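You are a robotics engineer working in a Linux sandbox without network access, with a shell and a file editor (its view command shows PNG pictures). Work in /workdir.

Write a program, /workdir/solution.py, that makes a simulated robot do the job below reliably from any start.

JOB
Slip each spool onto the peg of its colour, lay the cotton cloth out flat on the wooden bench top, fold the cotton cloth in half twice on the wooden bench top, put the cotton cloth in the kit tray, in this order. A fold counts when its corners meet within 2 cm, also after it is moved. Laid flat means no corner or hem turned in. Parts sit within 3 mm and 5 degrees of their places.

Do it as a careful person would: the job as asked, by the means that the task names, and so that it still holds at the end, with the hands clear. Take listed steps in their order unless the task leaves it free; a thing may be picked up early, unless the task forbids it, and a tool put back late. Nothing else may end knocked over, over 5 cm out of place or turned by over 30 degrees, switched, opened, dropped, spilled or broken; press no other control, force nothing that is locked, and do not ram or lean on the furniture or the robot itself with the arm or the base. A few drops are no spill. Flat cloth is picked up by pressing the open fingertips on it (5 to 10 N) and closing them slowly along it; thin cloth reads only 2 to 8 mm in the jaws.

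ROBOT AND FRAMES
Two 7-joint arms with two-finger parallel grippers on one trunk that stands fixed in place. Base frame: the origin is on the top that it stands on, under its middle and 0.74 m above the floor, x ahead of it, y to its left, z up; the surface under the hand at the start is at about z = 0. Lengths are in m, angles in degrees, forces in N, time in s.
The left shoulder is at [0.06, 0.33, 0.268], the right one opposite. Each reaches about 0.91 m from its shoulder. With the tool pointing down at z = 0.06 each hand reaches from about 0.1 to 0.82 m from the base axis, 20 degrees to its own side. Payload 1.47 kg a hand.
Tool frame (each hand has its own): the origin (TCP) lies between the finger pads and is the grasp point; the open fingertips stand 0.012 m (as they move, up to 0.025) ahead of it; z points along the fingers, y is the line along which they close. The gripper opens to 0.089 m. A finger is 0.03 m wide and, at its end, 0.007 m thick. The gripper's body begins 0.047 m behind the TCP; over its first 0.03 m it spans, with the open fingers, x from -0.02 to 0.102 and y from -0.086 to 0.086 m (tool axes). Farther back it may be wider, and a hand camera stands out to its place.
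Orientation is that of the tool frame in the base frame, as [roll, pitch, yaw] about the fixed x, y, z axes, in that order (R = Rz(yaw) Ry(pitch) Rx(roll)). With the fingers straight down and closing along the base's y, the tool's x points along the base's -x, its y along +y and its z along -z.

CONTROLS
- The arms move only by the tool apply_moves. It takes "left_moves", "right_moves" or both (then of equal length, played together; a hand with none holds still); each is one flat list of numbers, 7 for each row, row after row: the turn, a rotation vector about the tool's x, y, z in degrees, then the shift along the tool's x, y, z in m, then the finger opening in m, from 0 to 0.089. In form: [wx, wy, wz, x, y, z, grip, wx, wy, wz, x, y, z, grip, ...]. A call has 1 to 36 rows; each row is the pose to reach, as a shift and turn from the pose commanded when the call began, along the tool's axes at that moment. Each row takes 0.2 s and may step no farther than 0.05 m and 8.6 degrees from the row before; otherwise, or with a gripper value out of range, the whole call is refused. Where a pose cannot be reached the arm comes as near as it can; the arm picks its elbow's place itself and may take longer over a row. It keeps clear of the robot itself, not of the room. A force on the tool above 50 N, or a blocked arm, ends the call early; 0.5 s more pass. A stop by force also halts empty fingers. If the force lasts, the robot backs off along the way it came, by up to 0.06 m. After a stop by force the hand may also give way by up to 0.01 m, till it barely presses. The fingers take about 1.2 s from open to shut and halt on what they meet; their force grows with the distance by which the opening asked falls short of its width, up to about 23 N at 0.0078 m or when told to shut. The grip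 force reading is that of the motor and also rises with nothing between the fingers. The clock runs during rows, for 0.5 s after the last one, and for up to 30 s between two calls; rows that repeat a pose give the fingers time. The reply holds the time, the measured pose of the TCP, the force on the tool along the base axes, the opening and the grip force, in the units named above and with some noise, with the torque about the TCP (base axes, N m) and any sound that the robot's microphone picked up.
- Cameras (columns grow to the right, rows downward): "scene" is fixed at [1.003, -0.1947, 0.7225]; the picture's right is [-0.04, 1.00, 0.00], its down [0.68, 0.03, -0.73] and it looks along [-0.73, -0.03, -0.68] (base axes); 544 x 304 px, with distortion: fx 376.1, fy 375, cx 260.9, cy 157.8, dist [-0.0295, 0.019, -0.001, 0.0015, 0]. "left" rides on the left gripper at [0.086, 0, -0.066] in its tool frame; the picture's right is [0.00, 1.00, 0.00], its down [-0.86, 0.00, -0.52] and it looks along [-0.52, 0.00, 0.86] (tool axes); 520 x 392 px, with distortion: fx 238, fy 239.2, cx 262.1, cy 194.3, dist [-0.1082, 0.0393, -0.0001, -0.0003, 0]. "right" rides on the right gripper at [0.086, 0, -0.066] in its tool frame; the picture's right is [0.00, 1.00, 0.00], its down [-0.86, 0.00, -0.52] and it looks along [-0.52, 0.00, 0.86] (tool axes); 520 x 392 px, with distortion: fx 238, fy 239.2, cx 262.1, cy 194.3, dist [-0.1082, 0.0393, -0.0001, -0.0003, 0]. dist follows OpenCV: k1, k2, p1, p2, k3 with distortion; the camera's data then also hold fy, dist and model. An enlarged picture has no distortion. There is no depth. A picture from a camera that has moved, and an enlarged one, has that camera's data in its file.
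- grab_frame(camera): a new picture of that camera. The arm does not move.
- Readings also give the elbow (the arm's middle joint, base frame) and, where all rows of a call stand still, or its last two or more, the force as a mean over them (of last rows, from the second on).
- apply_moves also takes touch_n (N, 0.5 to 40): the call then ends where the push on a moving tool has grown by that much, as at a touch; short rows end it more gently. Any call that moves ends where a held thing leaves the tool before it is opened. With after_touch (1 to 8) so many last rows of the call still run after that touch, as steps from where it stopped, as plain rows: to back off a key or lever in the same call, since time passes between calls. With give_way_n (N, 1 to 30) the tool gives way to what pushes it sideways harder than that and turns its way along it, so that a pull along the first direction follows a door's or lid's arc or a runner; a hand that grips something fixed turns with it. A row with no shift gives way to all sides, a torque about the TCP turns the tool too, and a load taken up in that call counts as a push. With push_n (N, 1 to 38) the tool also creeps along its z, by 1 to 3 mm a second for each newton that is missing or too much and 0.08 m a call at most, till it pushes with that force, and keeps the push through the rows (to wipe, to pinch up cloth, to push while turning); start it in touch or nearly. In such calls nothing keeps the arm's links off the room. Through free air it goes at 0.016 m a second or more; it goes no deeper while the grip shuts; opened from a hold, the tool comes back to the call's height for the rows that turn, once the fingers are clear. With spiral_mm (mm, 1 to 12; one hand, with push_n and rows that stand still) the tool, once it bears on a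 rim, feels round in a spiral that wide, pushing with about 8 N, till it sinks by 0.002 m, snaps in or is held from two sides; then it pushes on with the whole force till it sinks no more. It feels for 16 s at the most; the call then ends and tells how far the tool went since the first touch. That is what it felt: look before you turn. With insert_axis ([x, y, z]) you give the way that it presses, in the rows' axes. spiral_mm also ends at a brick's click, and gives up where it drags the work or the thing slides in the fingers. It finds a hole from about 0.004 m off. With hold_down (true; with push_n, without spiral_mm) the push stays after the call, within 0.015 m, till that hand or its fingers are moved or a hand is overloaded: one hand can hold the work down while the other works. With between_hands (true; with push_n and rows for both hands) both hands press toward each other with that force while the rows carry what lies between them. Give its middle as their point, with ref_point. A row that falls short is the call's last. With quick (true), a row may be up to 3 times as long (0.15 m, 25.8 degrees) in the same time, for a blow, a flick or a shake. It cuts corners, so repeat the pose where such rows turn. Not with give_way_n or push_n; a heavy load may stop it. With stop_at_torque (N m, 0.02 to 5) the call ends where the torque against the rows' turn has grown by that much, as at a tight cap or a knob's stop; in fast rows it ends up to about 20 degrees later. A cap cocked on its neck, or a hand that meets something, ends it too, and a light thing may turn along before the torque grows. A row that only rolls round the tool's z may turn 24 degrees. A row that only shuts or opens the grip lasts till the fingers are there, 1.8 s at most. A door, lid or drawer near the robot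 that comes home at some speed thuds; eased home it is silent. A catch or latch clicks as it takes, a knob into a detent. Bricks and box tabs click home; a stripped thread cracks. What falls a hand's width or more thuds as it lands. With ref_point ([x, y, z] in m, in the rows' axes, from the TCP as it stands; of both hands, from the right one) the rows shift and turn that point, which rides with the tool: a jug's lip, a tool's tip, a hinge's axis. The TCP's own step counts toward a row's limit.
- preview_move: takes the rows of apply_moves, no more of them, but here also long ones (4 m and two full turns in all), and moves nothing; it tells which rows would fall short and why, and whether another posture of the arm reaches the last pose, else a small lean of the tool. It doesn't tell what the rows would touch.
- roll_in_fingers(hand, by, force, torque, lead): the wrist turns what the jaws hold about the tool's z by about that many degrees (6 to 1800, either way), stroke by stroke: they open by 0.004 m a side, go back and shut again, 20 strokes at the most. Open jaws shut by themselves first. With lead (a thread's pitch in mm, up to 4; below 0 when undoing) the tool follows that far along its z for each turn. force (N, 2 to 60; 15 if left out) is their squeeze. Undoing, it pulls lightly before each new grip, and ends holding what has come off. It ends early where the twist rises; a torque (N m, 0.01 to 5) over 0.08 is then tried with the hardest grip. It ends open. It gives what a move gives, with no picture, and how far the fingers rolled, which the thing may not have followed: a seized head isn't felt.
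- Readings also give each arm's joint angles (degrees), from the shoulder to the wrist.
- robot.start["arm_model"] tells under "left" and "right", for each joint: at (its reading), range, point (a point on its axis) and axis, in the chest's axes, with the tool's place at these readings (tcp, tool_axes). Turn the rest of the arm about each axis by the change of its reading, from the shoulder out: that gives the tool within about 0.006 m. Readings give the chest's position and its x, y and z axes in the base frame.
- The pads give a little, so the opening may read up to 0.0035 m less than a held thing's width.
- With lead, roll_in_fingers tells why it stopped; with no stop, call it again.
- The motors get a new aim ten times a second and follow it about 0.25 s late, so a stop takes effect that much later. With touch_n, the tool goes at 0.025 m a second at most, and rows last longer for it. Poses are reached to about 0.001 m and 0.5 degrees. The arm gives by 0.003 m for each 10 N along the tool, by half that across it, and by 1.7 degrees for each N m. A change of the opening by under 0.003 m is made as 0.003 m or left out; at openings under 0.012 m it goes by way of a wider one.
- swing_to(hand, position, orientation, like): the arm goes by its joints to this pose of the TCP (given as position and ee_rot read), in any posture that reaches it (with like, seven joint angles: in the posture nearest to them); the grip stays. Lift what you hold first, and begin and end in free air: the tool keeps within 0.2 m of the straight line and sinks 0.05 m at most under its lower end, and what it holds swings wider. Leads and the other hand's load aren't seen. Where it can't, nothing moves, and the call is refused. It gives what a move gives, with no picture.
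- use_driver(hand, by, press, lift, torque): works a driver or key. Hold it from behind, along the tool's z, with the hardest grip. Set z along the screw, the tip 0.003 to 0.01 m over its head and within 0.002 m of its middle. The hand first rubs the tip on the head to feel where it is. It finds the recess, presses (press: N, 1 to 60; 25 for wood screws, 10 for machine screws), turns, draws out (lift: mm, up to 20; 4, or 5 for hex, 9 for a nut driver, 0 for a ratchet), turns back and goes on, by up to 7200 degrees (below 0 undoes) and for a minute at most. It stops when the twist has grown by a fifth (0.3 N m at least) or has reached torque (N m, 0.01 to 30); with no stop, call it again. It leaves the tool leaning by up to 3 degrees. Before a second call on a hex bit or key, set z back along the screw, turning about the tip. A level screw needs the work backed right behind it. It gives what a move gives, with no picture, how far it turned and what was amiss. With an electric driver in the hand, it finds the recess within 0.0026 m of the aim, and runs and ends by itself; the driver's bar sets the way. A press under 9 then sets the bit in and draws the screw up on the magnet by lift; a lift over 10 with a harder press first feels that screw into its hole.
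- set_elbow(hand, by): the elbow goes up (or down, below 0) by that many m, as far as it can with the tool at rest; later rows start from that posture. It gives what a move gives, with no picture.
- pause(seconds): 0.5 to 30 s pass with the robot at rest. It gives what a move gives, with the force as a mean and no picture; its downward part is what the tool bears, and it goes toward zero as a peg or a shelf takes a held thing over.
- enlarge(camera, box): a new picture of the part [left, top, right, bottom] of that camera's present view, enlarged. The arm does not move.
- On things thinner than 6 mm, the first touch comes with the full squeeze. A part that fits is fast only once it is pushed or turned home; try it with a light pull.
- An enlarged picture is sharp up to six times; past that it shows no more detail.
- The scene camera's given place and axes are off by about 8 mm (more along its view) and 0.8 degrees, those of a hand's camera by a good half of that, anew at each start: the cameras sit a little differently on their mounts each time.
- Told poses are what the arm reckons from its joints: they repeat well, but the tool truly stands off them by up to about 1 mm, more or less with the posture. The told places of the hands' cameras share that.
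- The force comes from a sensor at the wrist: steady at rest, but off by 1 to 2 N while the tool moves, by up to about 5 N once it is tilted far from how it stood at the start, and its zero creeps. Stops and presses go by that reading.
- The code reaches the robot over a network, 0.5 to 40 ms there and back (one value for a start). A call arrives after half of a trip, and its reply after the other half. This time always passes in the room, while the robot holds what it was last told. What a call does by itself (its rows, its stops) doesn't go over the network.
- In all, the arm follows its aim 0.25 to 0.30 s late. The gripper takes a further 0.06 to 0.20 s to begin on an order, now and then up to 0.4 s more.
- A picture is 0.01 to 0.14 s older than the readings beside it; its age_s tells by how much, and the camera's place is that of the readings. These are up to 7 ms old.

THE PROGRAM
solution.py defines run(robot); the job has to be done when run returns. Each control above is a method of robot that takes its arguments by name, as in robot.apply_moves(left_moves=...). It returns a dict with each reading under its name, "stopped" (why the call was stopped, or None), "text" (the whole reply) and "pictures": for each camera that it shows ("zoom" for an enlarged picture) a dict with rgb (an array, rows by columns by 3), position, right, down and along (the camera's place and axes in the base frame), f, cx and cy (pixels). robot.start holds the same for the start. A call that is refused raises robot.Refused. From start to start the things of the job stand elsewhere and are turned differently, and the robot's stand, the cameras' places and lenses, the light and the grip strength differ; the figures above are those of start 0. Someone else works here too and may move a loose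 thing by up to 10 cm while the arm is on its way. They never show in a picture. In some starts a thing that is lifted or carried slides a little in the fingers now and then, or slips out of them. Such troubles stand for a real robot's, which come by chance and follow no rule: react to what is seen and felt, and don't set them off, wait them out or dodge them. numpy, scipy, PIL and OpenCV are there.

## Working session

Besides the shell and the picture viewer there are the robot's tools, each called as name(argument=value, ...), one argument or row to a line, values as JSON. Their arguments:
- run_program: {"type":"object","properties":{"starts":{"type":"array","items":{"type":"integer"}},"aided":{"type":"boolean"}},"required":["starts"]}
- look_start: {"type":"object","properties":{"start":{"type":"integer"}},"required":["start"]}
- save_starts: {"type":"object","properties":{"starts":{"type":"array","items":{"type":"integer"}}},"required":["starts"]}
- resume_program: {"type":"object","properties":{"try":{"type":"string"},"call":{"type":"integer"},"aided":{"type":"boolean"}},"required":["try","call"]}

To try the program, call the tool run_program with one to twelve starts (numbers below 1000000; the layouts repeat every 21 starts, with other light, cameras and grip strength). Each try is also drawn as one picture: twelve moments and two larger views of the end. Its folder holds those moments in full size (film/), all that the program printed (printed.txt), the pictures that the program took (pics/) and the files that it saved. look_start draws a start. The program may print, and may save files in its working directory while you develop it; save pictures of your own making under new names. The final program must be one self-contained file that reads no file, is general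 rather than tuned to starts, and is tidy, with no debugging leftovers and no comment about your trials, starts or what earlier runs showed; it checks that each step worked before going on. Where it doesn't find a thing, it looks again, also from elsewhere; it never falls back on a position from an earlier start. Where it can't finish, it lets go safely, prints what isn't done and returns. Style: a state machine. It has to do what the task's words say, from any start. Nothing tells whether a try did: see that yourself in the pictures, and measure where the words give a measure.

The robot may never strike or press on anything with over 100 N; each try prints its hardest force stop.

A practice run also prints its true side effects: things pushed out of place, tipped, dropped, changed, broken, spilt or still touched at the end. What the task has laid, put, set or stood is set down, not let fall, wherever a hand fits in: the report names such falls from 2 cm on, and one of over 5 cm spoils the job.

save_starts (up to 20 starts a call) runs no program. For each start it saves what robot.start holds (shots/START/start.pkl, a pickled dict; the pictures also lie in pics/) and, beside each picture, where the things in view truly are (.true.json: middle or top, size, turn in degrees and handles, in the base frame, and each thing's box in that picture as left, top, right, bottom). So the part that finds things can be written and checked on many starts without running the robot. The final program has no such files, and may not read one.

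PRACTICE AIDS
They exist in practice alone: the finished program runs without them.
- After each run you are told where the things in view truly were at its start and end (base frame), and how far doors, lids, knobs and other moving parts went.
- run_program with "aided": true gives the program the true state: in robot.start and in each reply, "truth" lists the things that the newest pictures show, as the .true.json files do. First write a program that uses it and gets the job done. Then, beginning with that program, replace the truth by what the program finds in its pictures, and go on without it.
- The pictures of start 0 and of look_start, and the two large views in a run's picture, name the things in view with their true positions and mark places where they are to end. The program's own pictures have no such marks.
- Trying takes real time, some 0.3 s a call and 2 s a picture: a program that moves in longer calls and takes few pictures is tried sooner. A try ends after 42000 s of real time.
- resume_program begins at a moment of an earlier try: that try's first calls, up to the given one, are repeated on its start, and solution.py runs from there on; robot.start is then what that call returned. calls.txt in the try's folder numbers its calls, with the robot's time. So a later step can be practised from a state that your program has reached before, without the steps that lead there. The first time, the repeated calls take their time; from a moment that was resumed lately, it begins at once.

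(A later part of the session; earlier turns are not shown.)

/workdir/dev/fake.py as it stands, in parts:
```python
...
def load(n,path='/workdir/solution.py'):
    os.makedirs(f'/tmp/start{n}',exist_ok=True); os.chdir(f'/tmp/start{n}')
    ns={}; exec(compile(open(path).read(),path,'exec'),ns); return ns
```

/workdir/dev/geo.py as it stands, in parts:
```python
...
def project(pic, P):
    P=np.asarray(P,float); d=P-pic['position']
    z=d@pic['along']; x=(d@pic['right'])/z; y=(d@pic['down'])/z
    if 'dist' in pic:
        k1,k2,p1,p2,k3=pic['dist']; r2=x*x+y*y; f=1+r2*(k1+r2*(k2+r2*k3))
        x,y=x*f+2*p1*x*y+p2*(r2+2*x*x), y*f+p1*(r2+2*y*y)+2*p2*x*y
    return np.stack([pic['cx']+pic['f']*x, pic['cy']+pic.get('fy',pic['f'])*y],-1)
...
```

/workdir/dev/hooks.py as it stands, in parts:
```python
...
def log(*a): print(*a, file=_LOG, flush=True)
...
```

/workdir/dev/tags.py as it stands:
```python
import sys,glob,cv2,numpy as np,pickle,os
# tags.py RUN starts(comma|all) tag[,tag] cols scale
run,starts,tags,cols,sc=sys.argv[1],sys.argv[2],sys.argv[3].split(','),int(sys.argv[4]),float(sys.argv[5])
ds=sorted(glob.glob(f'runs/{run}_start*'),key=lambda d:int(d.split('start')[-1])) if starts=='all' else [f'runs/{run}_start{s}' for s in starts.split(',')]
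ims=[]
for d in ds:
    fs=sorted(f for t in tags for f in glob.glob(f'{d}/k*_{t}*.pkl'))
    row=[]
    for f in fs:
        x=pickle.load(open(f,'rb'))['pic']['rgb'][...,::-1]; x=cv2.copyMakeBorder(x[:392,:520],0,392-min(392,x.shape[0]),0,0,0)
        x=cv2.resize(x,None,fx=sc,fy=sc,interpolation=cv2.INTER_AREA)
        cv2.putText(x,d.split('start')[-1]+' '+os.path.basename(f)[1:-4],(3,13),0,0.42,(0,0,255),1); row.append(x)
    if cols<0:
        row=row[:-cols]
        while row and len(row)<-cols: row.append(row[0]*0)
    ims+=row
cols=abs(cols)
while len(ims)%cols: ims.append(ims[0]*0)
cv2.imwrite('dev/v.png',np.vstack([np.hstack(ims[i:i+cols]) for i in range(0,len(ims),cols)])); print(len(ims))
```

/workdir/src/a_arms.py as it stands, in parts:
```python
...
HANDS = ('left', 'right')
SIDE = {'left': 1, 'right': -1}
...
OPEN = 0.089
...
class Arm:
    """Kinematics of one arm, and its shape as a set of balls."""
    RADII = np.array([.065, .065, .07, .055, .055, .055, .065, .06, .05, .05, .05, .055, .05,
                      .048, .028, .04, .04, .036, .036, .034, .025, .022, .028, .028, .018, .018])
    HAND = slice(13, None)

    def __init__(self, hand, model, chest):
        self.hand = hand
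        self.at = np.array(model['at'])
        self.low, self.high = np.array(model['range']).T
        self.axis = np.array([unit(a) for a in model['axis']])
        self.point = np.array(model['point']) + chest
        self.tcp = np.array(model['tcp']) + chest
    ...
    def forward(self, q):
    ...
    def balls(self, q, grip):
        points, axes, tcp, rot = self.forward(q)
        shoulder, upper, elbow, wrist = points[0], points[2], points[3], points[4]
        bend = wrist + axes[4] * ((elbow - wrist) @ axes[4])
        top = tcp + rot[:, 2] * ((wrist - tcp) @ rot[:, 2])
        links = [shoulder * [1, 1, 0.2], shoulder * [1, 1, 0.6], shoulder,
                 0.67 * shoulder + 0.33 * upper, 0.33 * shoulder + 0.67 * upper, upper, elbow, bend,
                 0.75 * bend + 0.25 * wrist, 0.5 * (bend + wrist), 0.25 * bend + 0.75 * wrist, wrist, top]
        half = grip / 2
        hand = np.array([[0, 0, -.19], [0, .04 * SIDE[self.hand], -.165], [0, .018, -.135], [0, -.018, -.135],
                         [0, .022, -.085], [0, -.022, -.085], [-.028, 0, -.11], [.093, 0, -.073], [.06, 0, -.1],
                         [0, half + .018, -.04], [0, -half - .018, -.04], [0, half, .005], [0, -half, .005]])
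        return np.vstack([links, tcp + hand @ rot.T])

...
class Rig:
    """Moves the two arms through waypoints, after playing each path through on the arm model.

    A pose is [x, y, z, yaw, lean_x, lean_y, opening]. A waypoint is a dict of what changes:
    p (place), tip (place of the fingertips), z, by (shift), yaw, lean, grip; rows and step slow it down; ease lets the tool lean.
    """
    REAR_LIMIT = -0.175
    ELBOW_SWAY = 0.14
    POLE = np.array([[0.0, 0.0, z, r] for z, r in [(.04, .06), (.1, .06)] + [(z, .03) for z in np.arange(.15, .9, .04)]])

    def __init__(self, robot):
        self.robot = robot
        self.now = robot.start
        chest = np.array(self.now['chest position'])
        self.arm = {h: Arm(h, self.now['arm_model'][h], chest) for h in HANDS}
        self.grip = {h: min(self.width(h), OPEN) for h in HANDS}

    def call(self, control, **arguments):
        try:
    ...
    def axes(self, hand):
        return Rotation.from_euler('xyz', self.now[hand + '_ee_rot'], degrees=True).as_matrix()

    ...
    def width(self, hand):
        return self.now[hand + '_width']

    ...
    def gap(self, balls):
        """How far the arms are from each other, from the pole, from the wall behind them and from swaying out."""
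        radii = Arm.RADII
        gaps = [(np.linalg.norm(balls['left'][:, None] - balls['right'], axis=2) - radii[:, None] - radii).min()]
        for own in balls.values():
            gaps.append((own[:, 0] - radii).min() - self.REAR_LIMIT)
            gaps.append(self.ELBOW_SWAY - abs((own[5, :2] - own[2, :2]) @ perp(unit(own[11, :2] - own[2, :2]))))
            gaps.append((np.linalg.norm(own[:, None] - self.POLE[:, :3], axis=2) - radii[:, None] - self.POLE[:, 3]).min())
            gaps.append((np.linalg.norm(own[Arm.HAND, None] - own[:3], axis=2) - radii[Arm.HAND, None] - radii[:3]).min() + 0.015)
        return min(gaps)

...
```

View /workdir/dev/v.png

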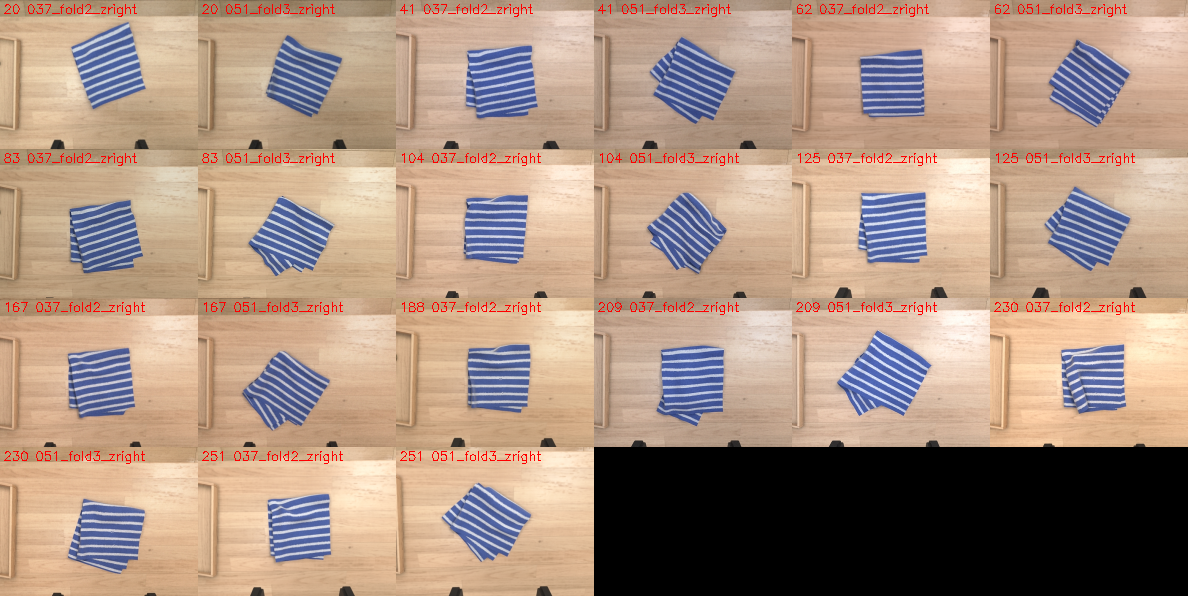

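```bash
cd /workdir && for s in 62 104 230 251 41 83 125 188; do echo == $s $(grep VAR runs/016_start$s/log.txt); sed -n '/TRUE fold1/,/TRUE fold3/p' runs/016_start$s/log.txt | grep -E "^(TRUE|PINCH1|CARRY)" | sed 's/call [0-9]* //; s/TRUE //' | uniq | tr '\n' '|' | sed 's/|PINCH1//g' | tr '|' '\n'; done
```

```text
== 62 VAR 0.075 1
fold1 383,101,1 389,-249,12 385,-262,2 382,95,1 0.51 0.012 0.075 9 w 0.0032 28.4 0.075 9 w 0.0032 8.9
hanging 261,-162,15 313,-169,20 294,-171,1 280,-154,8 0.07 0.187
down 366,-163,3 380,-173,1 353,-173,1 363,-156,2 0.25 0.037
fold2 366,-162,3 380,-173,1 354,-172,1 363,-155,2 0.27 0.023
CARRY G2 0.08 t 5 wide 0.167 skew 2 0.08 8 w 0.0041 27.9 0.08 8 w 0.0053 20.6
lifted 368,-153,4 363,-170,1 339,-167,1 368,-154,3 0.2 0.071
hanging 223,-55,18 258,-90,5 259,-84,1 225,-59,13 0.07 0.162
down 335,-108,4 315,-120,1 302,-107,1 333,-108,3 0.21 0.048
fold3 351,-109,4 327,-117,1 314,-104,1 349,-104,3 0.29 0.031
== 104 VAR 0.075 2
fold1 385,103,1 387,-247,11 384,-260,5 384,95,1 0.51 0.011 0.075 9 w 0.0032 27.8 0.075 9 w 0.0035 5.5
hanging 267,-161,11 318,-152,18 291,-151,1 274,-141,1 0.07 0.183
down 368,-159,2 379,-151,1 353,-145,1 349,-139,1 0.24 0.037
fold2 370,-158,2 381,-151,1 355,-144,1 352,-138,1 0.26 0.028
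CARRY G2 0.065 t -3 wide 0.167 skew 6 0.065 8 w 0.0053 18.7 0.065 8 w 0.0024 27.6
lifted 373,-161,1 370,-144,1 344,-136,1 340,-129,1 0.21 0.065
hanging 216,-75,21 278,-42,1 261,-57,1 255,-43,1 0.08 0.171
down 327,-127,1 341,-78,1 321,-101,7 305,-55,1 0.22 0.044
fold3 340,-97,17 341,-78,1 321,-98,12 330,-29,1 0.26 0.032
== 230 VAR 0.075 2
fold1 383,102,1 390,-248,13 387,-258,5 382,96,1 0.51 0.013 0.075 9 w 0.0029 27.9 0.075 9 w 0.0035 8.4
hanging 257,-160,15 311,-149,22 279,-150,1 260,-175,14 0.09 0.186
down 371,-163,3 394,-160,1 363,-153,1 375,-181,1 0.25 0.041
fold2 370,-164,4 393,-160,1 363,-153,1 374,-181,1 0.27 0.033
CARRY G5 0.065 t 3 wide 0.169 skew 1 0.065 8 w 0.0102 24.0 0.065 8 w 0.0032 28.0
lifted 378,-188,3 385,-178,1 356,-176,1 383,-199,1 0.21 0.068
hanging 209,-87,18 265,-93,20 251,-95,1 218,-99,16 0.09 0.174
down 324,-146,4 349,-136,1 310,-137,1 325,-154,3 0.22 0.044
fold3 360,-196,1 351,-138,1 315,-143,1 331,-160,2 0.29 0.023
== 251 VAR 0.085 2
fold1 384,102,2 389,-248,13 384,-259,1 384,97,1 0.52 0.013 0.085 9 w 0.0043 4.8 0.085 9 w 0.0033 26.3
hanging 265,-163,9 320,-146,15 299,-142,1 273,-162,6 0.08 0.178
down 367,-170,2 383,-158,1 353,-149,1 372,-171,1 0.25 0.04
fold2 369,-173,1 383,-159,1 353,-150,1 372,-172,1 0.27 0.027
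CARRY G5 0.08 t 6 wide 0.168 skew -2 0.08 8 w 0.0053 26.8 0.08 8 w 0.0026 27.5
lifted 379,-177,1 358,-147,1 334,-135,1 352,-157,1 0.2 0.068
hanging 236,-74,12 305,-47,1 296,-41,1 251,-50,4 0.08 0.157
down 345,-141,1 372,-62,1 320,-50,1 322,-94,1 0.21 0.045
fold3 345,-130,1 382,-61,1 331,-47,1 334,-84,1 0.27 0.03
== 41 VAR 0.085 0
fold1 386,102,1 389,-246,12 386,-261,2 386,93,1 0.52 0.012 0.085 9 w 0.0027 27.8 0.085 9 w 0.0035 4.6
hanging 264,-193,14 307,-144,13 304,-140,1 292,-170,1 0.07 0.179
down 372,-193,1 378,-152,1 347,-139,1 348,-165,1 0.28 0.038
fold2 371,-193,1 378,-152,1 347,-139,1 347,-165,1 0.3 0.019
CARRY G2 0.065 t 7 wide 0.172 skew -4 0.065 8 w 0.0049 28.0 0.065 8 w 0.0032 7.7
lifted 379,-193,1 371,-149,1 344,-132,1 343,-160,1 0.23 0.065
hanging 210,-89,17 283,-36,1 261,-25,1 257,-56,1 0.08 0.171
down 322,-136,1 389,-63,1 340,-57,1 311,-82,1 0.24 0.047
fold3 330,-134,1 394,-64,1 345,-57,1 320,-80,1 0.3 0.023
== 83 VAR 0.085 1
fold1 385,103,1 387,-247,12 387,-254,4 385,99,1 0.51 0.012 0.085 9 w 0.0039 8.4 0.085 9 w 0.0032 10.3
hanging 271,-206,25 301,-147,10 302,-143,2 297,-179,1 0.08 0.179
down 383,-205,1 373,-155,1 346,-141,1 346,-178,1 0.29 0.037
fold2 382,-204,1 374,-155,1 347,-141,1 347,-178,1 0.3 0.02
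CARRY G2 0.05 t 13 wide 0.168 skew -5 0.05 8 w 0.0037 26.8 0.05 8 w 0.0023 5.0
lifted 382,-202,1 359,-148,1 335,-132,1 331,-167,1 0.26 0.055
hanging 223,-71,13 273,-67,1 324,-26,1 261,-17,1 0.09 0.171
down 324,-133,1 327,-97,1 350,-46,1 301,-14,1 0.27 0.032
fold3 335,-131,1 329,-95,1 356,-46,5 315,-14,1 0.29 0.032
== 125 VAR 0.085 2
fold1 384,104,1 386,-245,10 386,-258,5 384,95,1 0.51 0.01 0.085 9 w 0.0029 28.4 0.085 9 w 0.0032 9.2
hanging 257,-178,10 307,-141,13 296,-138,1 290,-159,1 0.07 0.18
down 366,-176,1 380,-144,1 351,-128,1 345,-151,1 0.27 0.039
fold2 369,-178,1 383,-145,1 354,-131,1 349,-154,1 0.29 0.019
CARRY G2 0.08 t 3 wide 0.169 skew -3 0.08 8 w 0.0144 27.7 0.08 8 w 0.0067 5.8
lifted 371,-180,1 377,-145,1 352,-128,1 349,-158,1 0.22 0.068
hanging 225,-73,4 267,-47,1 251,-37,1 236,-51,1 0.06 0.159
down 312,-123,1 325,-77,1 319,-69,1 308,-90,1 0.22 0.047
fold3 335,-135,1 337,-69,1 333,-61,1 320,-81,1 0.29 0.024
== 188 VAR 0.075 1
fold1 384,103,2 388,-247,12 384,-258,4 384,99,1 0.52 0.012 0.075 9 w 0.0043 22.2 0.075 9 w 0.0031 8.8
hanging 263,-163,13 316,-150,21 286,-145,1 273,-142,1 0.07 0.182
down 365,-161,1 380,-154,1 348,-141,1 347,-142,2 0.24 0.038
fold2 366,-162,1 381,-155,1 349,-142,1 347,-142,2 0.26 0.031
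CARRY G5 0.08 t 0 wide 0.166 skew 3
```

```bash
cd /workdir && python3 dev/tags.py 016 62,104,230,251,41,83 pinch3 3 0.75
```

```text
6
```

View /workdir/dev/v.png

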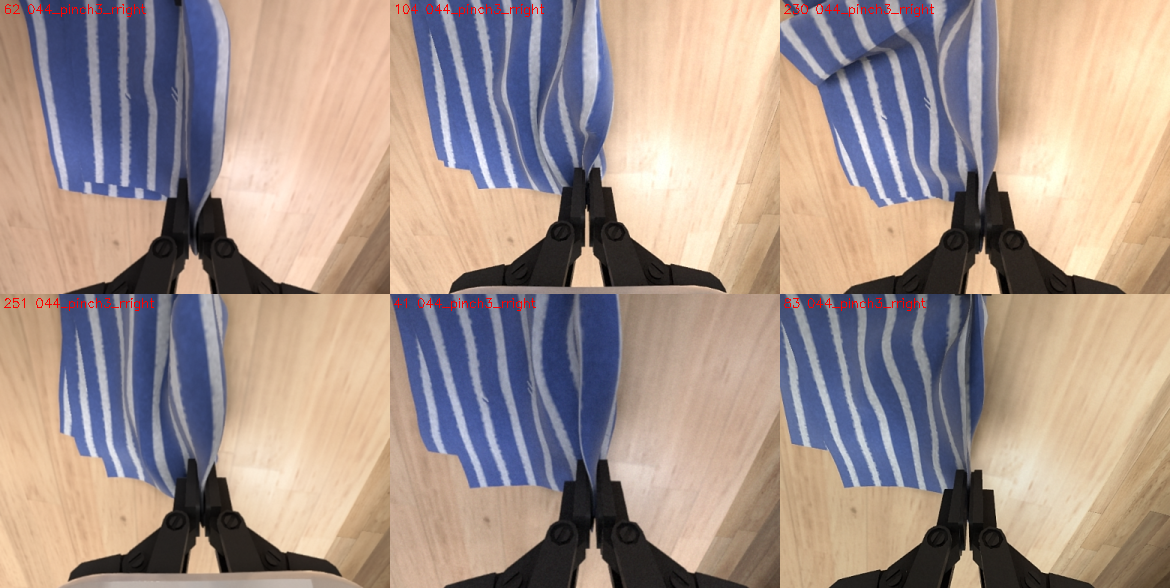

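```bash
cd /workdir
grep -h "blocked" runs/01[3-6]*/log.txt | grep " r p=" | cut -c1-150; python3 - <<'E'
import pickle,numpy as np,re,glob
exec(open('src/a_arms.py').read())
s=pickle.load(open('shots/20/start.pkl','rb')); A=Arm('right',s['arm_model']['right'],np.array(s['chest position']))
rows=[]
for f in glob.glob('runs/01[0-6]*/log.txt'):
    for l in open(f):
        m=re.search(r' r p=.* j=(\[.*?\])',l)
        if m:
            q=np.array(eval(m.group(1))); b=A.balls(q,0.02); e=b[5:8]
            rows.append(('right hand): the arm was blocked' in l,e.round(3).tolist(),q.tolist(),f[5:18]))
for r in rows:
    if r[0]: print(r)
ok=[r for r in rows if not r[0]]
print(len(ok)); 
for r in sorted(ok,key=lambda r:r[1][0][1])[:6]: print(r)
for r in sorted(ok,key=lambda r:r[1][0][0])[:4]: print(r)
E
```

```text
  [30] t=100.0 r p=[0.4096, -0.1357, 0.3145] o=[-180, 10, 0] F=[0.0, 0.2, -0.1] w=0.06 gf=0.0 j=[-73, 46, 127, 123, -44, 86, 66]  STOP row 4 (right ha
  [30] t=96.7 r p=[0.4103, -0.1343, 0.3175] o=[180, 10, 0] F=[0.0, 0.0, -0.1] w=0.0595 gf=0.0 j=[-72, 47, 127, 123, -44, 86, 67]  STOP row 4 (right ha
  [30] t=91.6 r p=[0.4035, -0.1478, 0.3128] o=[-180, 9, 0] F=[0.2, 0.1, -0.9] w=0.0604 gf=0.1 j=[-68, 55, 128, 124, -49, 92, 70]  STOP row 4 (right ha
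  [30] t=94.1 r p=[0.41, -0.1352, 0.3153] o=[180, 10, 0] F=[0.1, -0.3, -0.1] w=0.0605 gf=0.1 j=[-72, 46, 127, 123, -44, 86, 66]  STOP row 4 (right han
  [41] t=124.3 r p=[0.282, -0.1428, 0.1929] o=[-103, -12, 4] F=[0.0, 0.4, -0.2] w=0.0029 gf=28.0 j=[50, -29, -16, 148, 3, 66, -42]  STOP row 21 (right
  [41] t=124.4 r p=[0.3435, -0.1386, 0.2053] o=[-114, 1, 10] F=[0.4, 0.2, 0.1] w=0.0024 gf=5.1 j=[46, -29, -15, 149, 1, 53, -34]  STOP row 19 (right h
  [41] t=116.6 r p=[0.3336, -0.1409, 0.199] o=[-109, -1, 10] F=[0.1, 0.0, -0.4] w=0.0023 gf=6.0 j=[44, -29, -14, 150, 3, 54, -41]  STOP row 20 (right 
  [41] t=123.9 r p=[0.3166, -0.1415, 0.1927] o=[-102, -6, 9] F=[0.2, -0.1, 0.2] w=0.0033 gf=5.1 j=[46, -28, -16, 149, 4, 59, -48]  STOP row 21 (right 
  [41] t=123.2 r p=[0.2919, -0.1396, 0.2052] o=[-106, -9, 5] F=[0.2, 0.0, -0.2] w=0.0024 gf=4.7 j=[53, -30, -19, 147, 0, 66, -36]  STOP row 22 (right 
  [40] t=144.6 r p=[0.3005, -0.1412, 0.1913] o=[-94, -8, 8] F=[0.4, 1.0, -0.3] w=0.0035 gf=4.5 j=[46, -29, -14, 150, 4, 61, -54]  STOP row 23 (right h
(True, [[0.121, -0.531, 0.471], [0.155, -0.498, 0.494], [0.196, -0.516, 0.558]], [-73, 46, 127, 123, -44, 86, 66], '014_start125/')
(True, [[-0.039, -0.432, 0.524], [0.001, -0.409, 0.549], [0.039, -0.393, 0.614]], [46, -29, -14, 150, 4, 61, -54], '016_start146/')
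(True, [[-0.028, -0.447, 0.522], [0.011, -0.423, 0.547], [0.047, -0.41, 0.614]], [53, -30, -19, 147, 0, 66, -36], '015_start41/l')
(True, [[-0.039, -0.432, 0.524], [0.002, -0.409, 0.549], [0.04, -0.395, 0.615]], [46, -29, -15, 149, 1, 53, -34], '015_start167/')
(True, [[0.15, -0.552, 0.436], [0.181, -0.52, 0.462], [0.227, -0.542, 0.521]], [-68, 55, 128, 124, -49, 92, 70], '014_start62/l')
(True, [[0.126, -0.534, 0.468], [0.159, -0.5, 0.491], [0.201, -0.519, 0.554]], [-72, 47, 127, 123, -44, 86, 67], '014_start146/')
(True, [[-0.042, -0.428, 0.524], [-0.002, -0.407, 0.549], [0.037, -0.392, 0.614]], [44, -29, -14, 150, 3, 54, -41], '015_start209/')
(True, [[-0.031, -0.439, 0.524], [0.008, -0.414, 0.549], [0.045, -0.399, 0.615]], [50, -29, -16, 148, 3, 66, -42], '015_start125/')
(True, [[0.125, -0.53, 0.471], [0.158, -0.497, 0.494], [0.199, -0.514, 0.558]], [-72, 46, 127, 123, -44, 86, 66], '014_start83/l')
(True, [[-0.036, -0.429, 0.527], [0.006, -0.407, 0.55], [0.045, -0.392, 0.616]], [46, -28, -16, 149, 4, 59, -48], '015_start251/')
3908
(False, [[0.135, -0.507, 0.489], [0.16, -0.467, 0.513], [0.195, -0.479, 0.581]], [-67, 41, 133, 119, -44, 87, 73], '014_start62/l')
(False, [[0.127, -0.506, 0.492], [0.153, -0.466, 0.516], [0.186, -0.478, 0.585]], [-69, 40, 134, 119, -43, 86, 72], '014_start83/l')
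(False, [[0.13, -0.504, 0.492], [0.156, -0.465, 0.515], [0.19, -0.478, 0.584]], [-68, 40, 133, 118, -43, 86, 72], '014_start125/')
(False, [[0.13, -0.504, 0.492], [0.156, -0.465, 0.515], [0.19, -0.477, 0.584]], [-68, 40, 133, 119, -43, 86, 72], '014_start146/')
(False, [[0.161, -0.479, 0.499], [0.177, -0.435, 0.521], [0.211, -0.398, 0.58]], [-56, 38, 133, 149, -30, 63, 87], '014_start125/')
(False, [[0.168, -0.479, 0.496], [0.185, -0.434, 0.517], [0.22, -0.399, 0.576]], [-54, 39, 131, 148, -32, 64, 88], '014_start62/l')
(False, [[-0.111, -0.399, 0.496], [-0.1, -0.352, 0.518], [-0.111, -0.304, 0.577]], [22, -39, 48, 148, 31, 64, 35], '014_start41/l')
(False, [[-0.101, -0.379, 0.508], [-0.088, -0.332, 0.527], [-0.097, -0.283, 0.586]], [17, -35, 52, 144, 28, 68, 38], '014_start188/')
(False, [[-0.101, -0.379, 0.508], [-0.088, -0.332, 0.527], [-0.097, -0.283, 0.586]], [17, -35, 52, 144, 27, 68, 38], '014_start20/l')
(False, [[-0.1, -0.33, 0.514], [-0.063, -0.301, 0.538], [-0.02, -0.26, 0.588]], [0, -33, 33, 166, 24, 45, 103], '011_start62/l')
```

View /workdir/runs/016_start146/film.png

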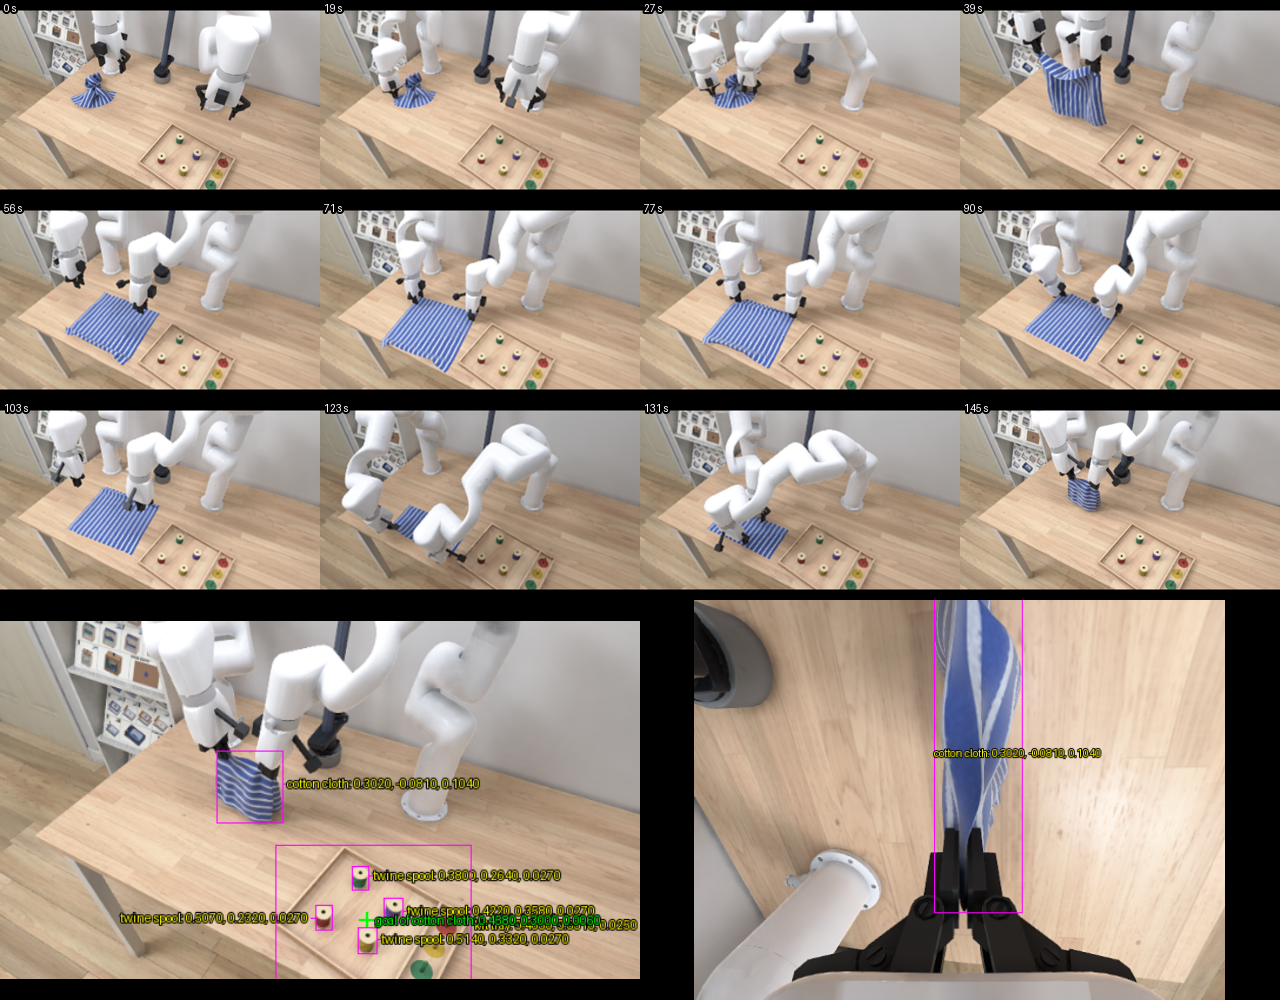

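```bash
cd /workdir && python3 - <<'E'
import pickle,numpy as np,re,glob
exec(open('src/a_arms.py').read())
s=pickle.load(open('shots/20/start.pkl','rb')); A=Arm('right',s['arm_model']['right'],np.array(s['chest position']))
rows=[]
for f in glob.glob('runs/01[0-6]*/log.txt'):
    for l in open(f):
        m=re.search(r' r p=.* j=(\[.*?\])',l)
        if m:
            q=np.array(eval(m.group(1))); b=A.balls(q,0.02); P,X,_,_=A.forward(q)
            rows.append(('right hand): the arm was blocked' in l,b[6],b[7],X[3],q.tolist(),f[5:18]))
for sg in (1,-1):
    print('sign',sg)
    for r in rows:
        if r[0]: print('B',(r[1]+sg*0.07*r[3]).round(3),(r[2]+sg*0.06*r[3]).round(3),r[3].round(2))
    ok=[r for r in rows if not r[0]]
    seen=set()
    for r in sorted(ok,key=lambda r:(r[1]+sg*0.07*r[3])[1]):
        k=tuple((np.array(r[4][:4])/8).astype(int))
        if k in seen: continue
        seen.add(k); print('ok',(r[1]+sg*0.07*r[3]).round(3),(r[2]+sg*0.06*r[3]).round(3),r[4],r[5])
        if len(seen)>9: break
E
python3 - <<'E'
import cv2,numpy as np
ims=[cv2.resize(cv2.imread(f'/workdir/shots/{i}/pics/000_scene.png'),None,fx=0.55,fy=0.55,interpolation=cv2.INTER_AREA) for i in range(21)]
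for i,im in enumerate(ims): cv2.putText(im,str(i),(3,160),0,0.6,(0,0,255),2)
ims+= [ims[0]*0]*3
cv2.imwrite('/workdir/dev/v.png',np.vstack([np.hstack(ims[i:i+4]) for i in range(0,24,4)]))
E
```

```text
sign 1
B [ 0.103 -0.473  0.534] [ 0.152 -0.495  0.592] [-0.74  0.35  0.57]
B [-0.037 -0.351  0.557] [ 0.006 -0.343  0.622] [-0.55  0.83  0.12]
B [-0.03  -0.367  0.558] [ 0.012 -0.362  0.624] [-0.59  0.79  0.16]
B [-0.036 -0.351  0.558] [ 0.007 -0.345  0.622] [-0.54  0.83  0.13]
B [ 0.129 -0.507  0.508] [ 0.182 -0.53   0.56 ] [-0.74  0.19  0.65]
B [ 0.107 -0.477  0.532] [ 0.156 -0.499  0.589] [-0.74  0.33  0.58]
B [-0.038 -0.347  0.557] [ 0.006 -0.341  0.622] [-0.52  0.84  0.12]
B [-0.033 -0.358  0.558] [ 0.01  -0.351  0.623] [-0.58  0.8   0.13]
B [ 0.106 -0.473  0.534] [ 0.155 -0.493  0.592] [-0.74  0.34  0.57]
B [-0.031 -0.348  0.559] [ 0.014 -0.342  0.623] [-0.52  0.84  0.13]
ok [ 0.101 -0.45   0.546] [ 0.144 -0.465  0.609] [-67, 41, 133, 119, -44, 87, 73] 014_start62/l
ok [ 0.113 -0.429  0.552] [ 0.156 -0.394  0.608] [-56, 38, 134, 148, -30, 63, 87] 014_start83/l
ok [ 0.123 -0.428  0.551] [ 0.168 -0.393  0.605] [-54, 39, 131, 148, -32, 64, 88] 014_start62/l
ok [-0.008 -0.392  0.56 ] [ 0.038 -0.383  0.622] [67, -31, -27, 149, 0, 73, -45] 015_start83/l
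ok [-0.021 -0.372  0.56 ] [ 0.023 -0.361  0.623] [59, -29, -20, 149, 4, 73, -49] 015_start83/l
ok [-0.035 -0.362  0.557] [ 0.012 -0.353  0.619] [50, -30, -17, 153, 4, 58, -57] 016_start167/
ok [-0.029 -0.36   0.559] [ 0.017 -0.351  0.622] [51, -29, -18, 151, 3, 61, -56] 016_start104/
ok [-0.038 -0.358  0.556] [ 0.007 -0.348  0.619] [48, -30, -15, 153, 5, 58, -58] 016_start83/l
ok [ 0.118 -0.355  0.567] [ 0.171 -0.319  0.612] [-47, 27, 110, 145, -34, 50, 77] 014_start62/l
ok [ 0.111 -0.355  0.568] [ 0.163 -0.317  0.614] [-49, 26, 112, 146, -32, 49, 75] 014_start146/
sign -1
B [ 0.207 -0.523  0.454] [ 0.24  -0.537  0.523] [-0.74  0.35  0.57]
B [ 0.04  -0.467  0.541] [ 0.072 -0.442  0.607] [-0.55  0.83  0.12]
B [ 0.052 -0.478  0.535] [ 0.083 -0.457  0.604] [-0.59  0.79  0.16]
B [ 0.039 -0.468  0.54 ] [ 0.072 -0.445  0.607] [-0.54  0.83  0.13]
B [ 0.233 -0.533  0.417] [ 0.271 -0.553  0.482] [-0.74  0.19  0.65]
B [ 0.211 -0.523  0.45 ] [ 0.245 -0.539  0.519] [-0.74  0.33  0.58]
B [ 0.035 -0.466  0.541] [ 0.069 -0.443  0.607] [-0.52  0.84  0.12]
B [ 0.049 -0.47   0.539] [ 0.079 -0.447  0.607] [-0.58  0.8   0.13]
B [ 0.21  -0.52   0.454] [ 0.244 -0.534  0.523] [-0.74  0.34  0.57]
B [ 0.042 -0.466  0.541] [ 0.076 -0.443  0.608] [-0.52  0.84  0.13]
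ok [ 0.085 -0.491  0.527] [ 0.118 -0.467  0.594] [67, -31, -27, 149, 0, 73, -45] 015_start83/l
ok [ 0.212 -0.485  0.483] [ 0.237 -0.494  0.557] [-69, 40, 134, 119, -43, 86, 72] 014_start83/l
ok [ 0.07  -0.476  0.537] [ 0.101 -0.45   0.603] [59, -29, -20, 149, 4, 73, -49] 015_start83/l
ok [ 0.045 -0.475  0.537] [ 0.08  -0.45   0.602] [50, -30, -17, 153, 4, 58, -57] 016_start167/
ok [ 0.05  -0.473  0.538] [ 0.085 -0.448  0.604] [51, -29, -18, 151, 3, 61, -56] 016_start104/
ok [ 0.041 -0.472  0.538] [ 0.076 -0.446  0.603] [48, -30, -15, 153, 5, 58, -58] 016_start83/l
ok [ 0.042 -0.468  0.54 ] [ 0.077 -0.442  0.604] [47, -29, -15, 153, 5, 58, -58] 016_start209/
ok [ 0.036 -0.463  0.542] [ 0.068 -0.438  0.609] [44, -29, -12, 150, 7, 63, -60] 015_start188/
ok [ 0.049 -0.458  0.545] [ 0.077 -0.43   0.613] [48, -28, -10, 148, 8, 75, -53] 015_start20/l
ok [ 0.042 -0.452  0.548] [ 0.068 -0.422  0.615] [44, -28, -6, 148, 9, 75, -55] 015_start20/l
```

View /workdir/dev/v.png

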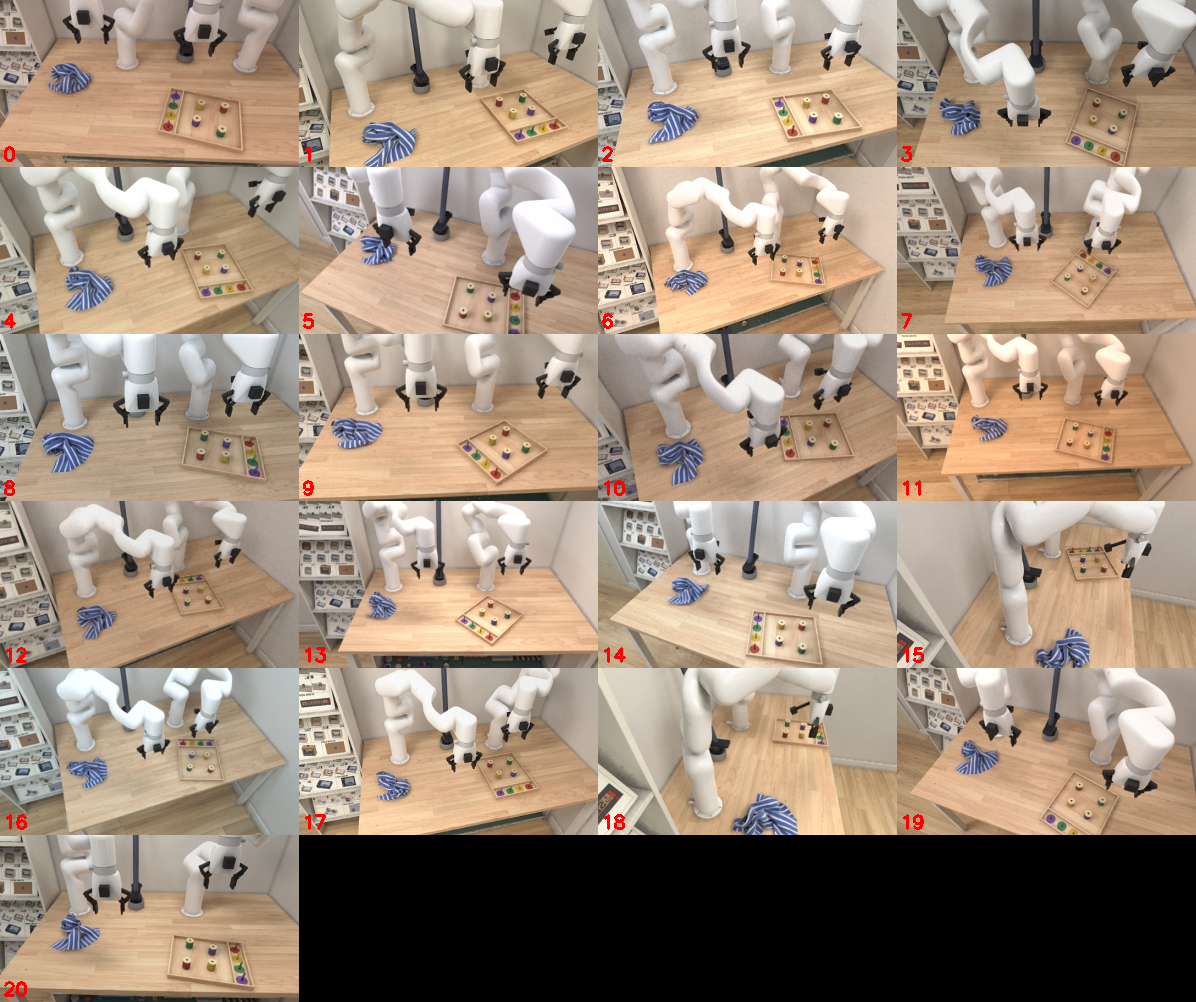

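```bash
cd /workdir && cat dev/geo.py && python3 - <<'E'
import pickle,json,cv2,numpy as np,sys
sys.path.insert(0,'dev'); from geo import *
ims=[]
for n in (0,5,11,13,14,17,19,18):
    s=pickle.load(open(f'shots/{n}/start.pkl','rb')); pic=s['pictures']['scene']
    T=json.load(open(f'shots/{n}/pics/000_scene.true.json'))['things']; b=[t for t in T if 'bench' in t['name']]
    if not b: continue
    b=b[0]; c=np.array(b.get('top') or b['centre']); print(n,b)
    im=cv2.resize(pic['rgb'][:,:,::-1].copy(),None,fx=2,fy=2)
    ey=c[1]-0.7; rx=c[0]-0.4
    for dx,col in ((0.2,(0,0,255)),(0.3,(0,200,0)),(0.4,(255,0,0))):
        P=np.array([[rx+dx,ey,z] for z in np.linspace(0,0.6,7)])
        uv=project(pic,P)*2
        for u in uv: cv2.circle(im,(int(u[0]),int(u[1])),2,col,-1)
    ims.append(im[:450,:400])
while len(ims)%3: ims.append(ims[0]*0)
cv2.imwrite('dev/v.png',np.vstack([np.hstack(ims[i:i+3]) for i in range(0,len(ims),3)]))
E
```

```text
import numpy as np, cv2, pickle, glob
def project(pic, P):
    P=np.asarray(P,float); d=P-pic['position']
    z=d@pic['along']; x=(d@pic['right'])/z; y=(d@pic['down'])/z
    if 'dist' in pic:
        k1,k2,p1,p2,k3=pic['dist']; r2=x*x+y*y; f=1+r2*(k1+r2*(k2+r2*k3))
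        x,y=x*f+2*p1*x*y+p2*(r2+2*x*x), y*f+p1*(r2+2*y*y)+2*p2*x*y
    return np.stack([pic['cx']+pic['f']*x, pic['cy']+pic.get('fy',pic['f'])*y],-1)
def top(pic,c,half,res,z=0.0,yaw=0):
    n=int(2*half/res); a=(np.arange(n)-n/2+0.5)*res
    U,V=np.meshgrid(-a,-a,indexing='ij'); cs,sn=np.cos(np.radians(yaw)),np.sin(np.radians(yaw))
    P=np.stack([c[0]+U*cs-V*sn,c[1]+U*sn+V*cs,np.full_like(U,z)],-1)
    uv=project(pic,P).astype(np.float32)
    return cv2.remap(pic['rgb'],uv[...,0],uv[...,1],cv2.INTER_CUBIC)
0 {'name': 'wooden bench top', 'top': [0.217, -0.12, 0.0], 'size': [1.4, 0.805], 'yaw': 90.0}
5 {'name': 'wooden bench top', 'top': [0.218, 0.23, 0.0], 'size': [1.4, 0.805], 'yaw': 90.0}
11 {'name': 'wooden bench top', 'top': [0.218, 0.23, 0.0], 'size': [1.4, 0.805], 'yaw': 90.0}
13 {'name': 'wooden bench top', 'top': [0.218, 0.18, 0.0], 'size': [1.4, 0.805], 'yaw': 90.0}
14 {'name': 'wooden bench top', 'top': [0.218, 0.13, 0.0], 'size': [1.4, 0.805], 'yaw': 90.0}
19 {'name': 'wooden bench top', 'top': [0.218, 0.13, 0.0], 'size': [1.4, 0.805], 'yaw': 90.0}
18 {'name': 'wooden bench top', 'top': [0.218, 0.18, 0.0], 'size': [1.4, 0.805], 'yaw': 90.0}
```

View /workdir/dev/v.png

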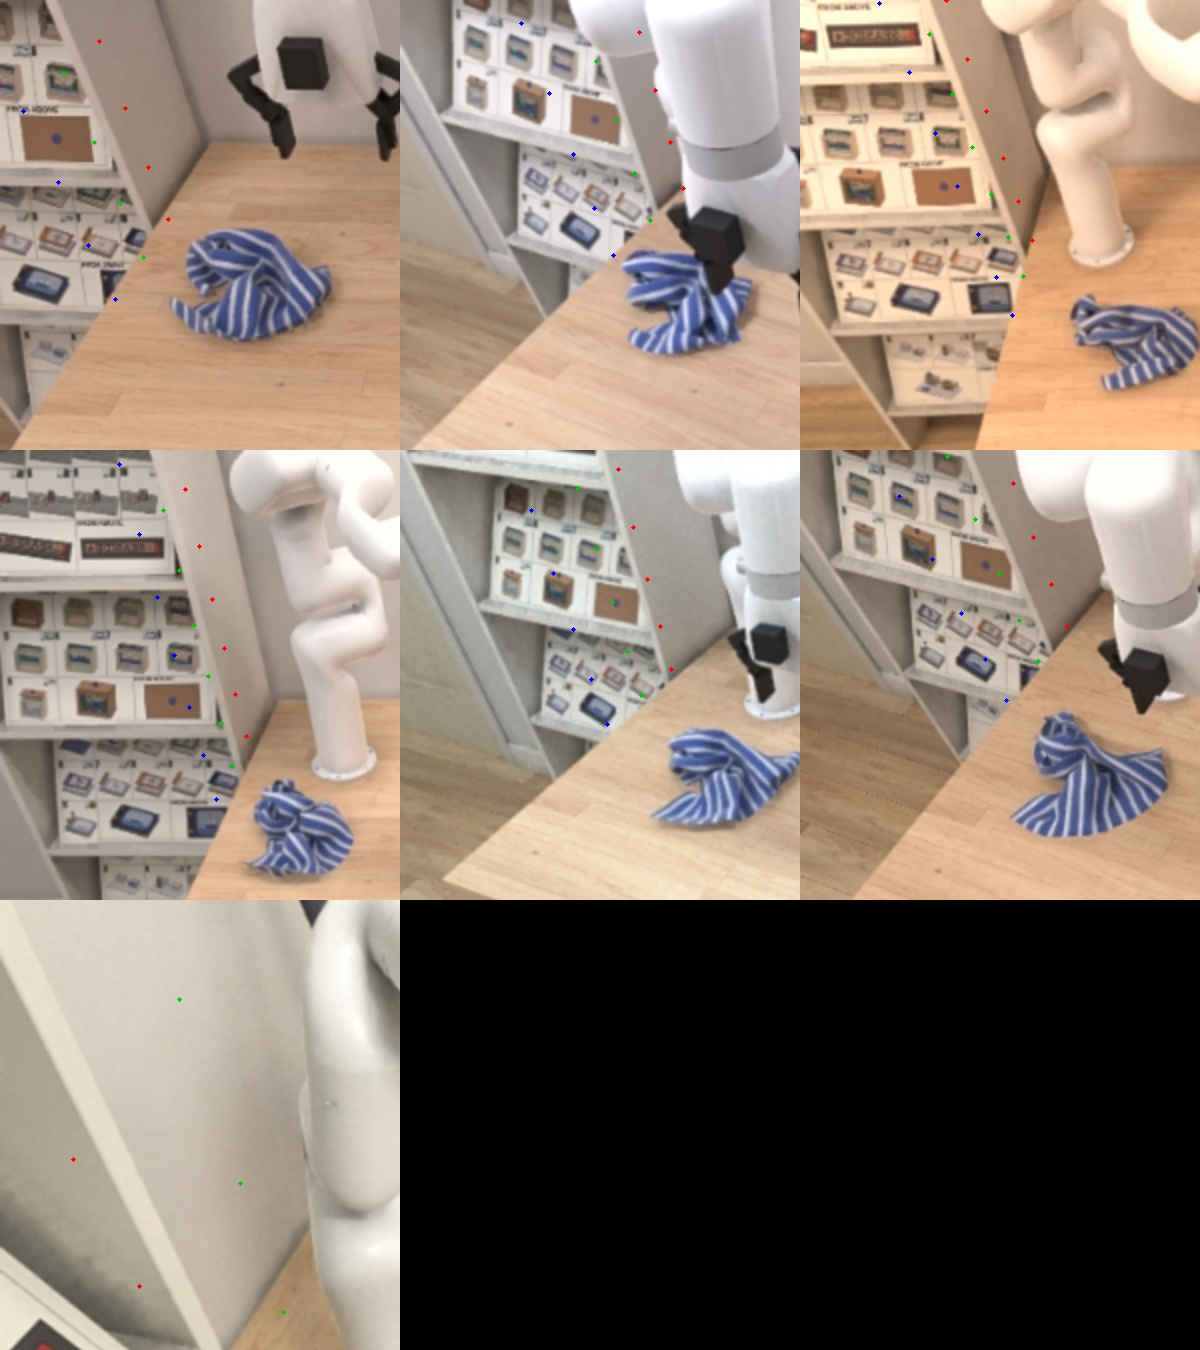

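```bash
cd /workdir
python3 - <<'E'
s=open('src/a_arms.py').read()
s=s.replace("""    RADII = np.array([.065, .065, .07, .055, .055, .055, .065, .06, .05, .05, .05, .055, .05,
                      .048, .028, .04, .04, .036, .036, .034, .025, .022, .028, .028, .018, .018])
    HAND = slice(13, None)""","""    RADII = np.array([.065, .065, .07, .055, .055, .055, .065, .06, .05, .05, .05, .055, .05, .06,
                      .048, .028, .04, .04, .036, .036, .034, .025, .022, .028, .028, .018, .018])
    HAND = slice(14, None)""")
s=s.replace("0.25 * bend + 0.75 * wrist, wrist, top]","0.25 * bend + 0.75 * wrist, wrist, top,\n                 elbow - 0.09 * axes[3] * -SIDE[self.hand] * SGN]")
s=s.replace("""        self.grip = {h: min(self.width(h), OPEN) for h in HANDS}
""","""        self.grip = {h: min(self.width(h), OPEN) for h in HANDS}
        self.right_edge = -0.47
""")
s=s.replace("""        for own in balls.values():
            gaps.append((own[:, 0]""","""        beside = np.maximum(balls['right'][:, :2] - [self.RACK_FRONT, self.right_edge - 0.015], 0)
        gaps.append((np.linalg.norm(beside, axis=1) - radii).min())
        for own in balls.values():
            gaps.append((own[:, 0]""")
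s=s.replace("    ELBOW_SWAY = 0.14\n","    RACK_FRONT = 0.08\n    ELBOW_SWAY = 0.14\n")
s=s.replace("from the wall behind them and from swaying out","from the wall and rack behind them and from swaying out")
open('src/a_arms.py','w').write(s)
E
python3 - <<'E'
import pickle,numpy as np
SGN=1
exec(open('/workdir/src/a_arms.py').read())
s=pickle.load(open('/workdir/shots/20/start.pkl','rb'))
for h in HANDS:
    A=Arm(h,s['arm_model'][h],np.array(s['chest position'])); P,X,_,_=A.forward(np.array([0,-10,0,130,0,60,0.])); print(h,X[3].round(2),P[3].round(3),A.balls(np.array([0,-10,0,130,0,60,0.]),0.02)[13].round(3))
E
```

```text
left [-0.  1. -0.] [0.061 0.33  0.566] [0.061 0.42  0.566]
right [0. 1. 0.] [ 0.061 -0.33   0.566] [ 0.061 -0.42   0.566]
```

```bash
cd /workdir && sed -i 's/elbow - 0.09 \* axes\[3\] \* -SIDE\[self.hand\] \* SGN\]/elbow + 0.09 * SIDE[self.hand] * axes[3]]/' src/a_arms.py && python3 - <<'E'
import pickle,cv2,numpy as np,sys
sys.path.insert(0,'dev'); from geo import *
exec(open('src/a_arms.py').read())
ims=[]
for n in (6,16,12,17):
    s=pickle.load(open(f'shots/{n}/start.pkl','rb')); pic=s['pictures']['scene']
    im=cv2.resize(pic['rgb'][:,:,::-1].copy(),None,fx=2,fy=2)
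    for h in HANDS:
        A=Arm(h,s['arm_model'][h],np.array(s['chest position'])); B=A.balls(np.array(s[h+'_joint angles']),0.089)
        for i,(b,r) in enumerate(zip(B[:14],Arm.RADII)):
            u=project(pic,b)*2; cv2.circle(im,(int(u[0]),int(u[1])),int(2*r*pic['f']/((b-pic['position'])@pic['along'])),(0,0,255) if i==13 else (0,160,0),1)
    ims.append(im[:400,250:900])
cv2.imwrite('dev/v.png',np.vstack([np.hstack(ims[i:i+2]) for i in range(0,len(ims),2)]))
E
```

```text
(no output)
```

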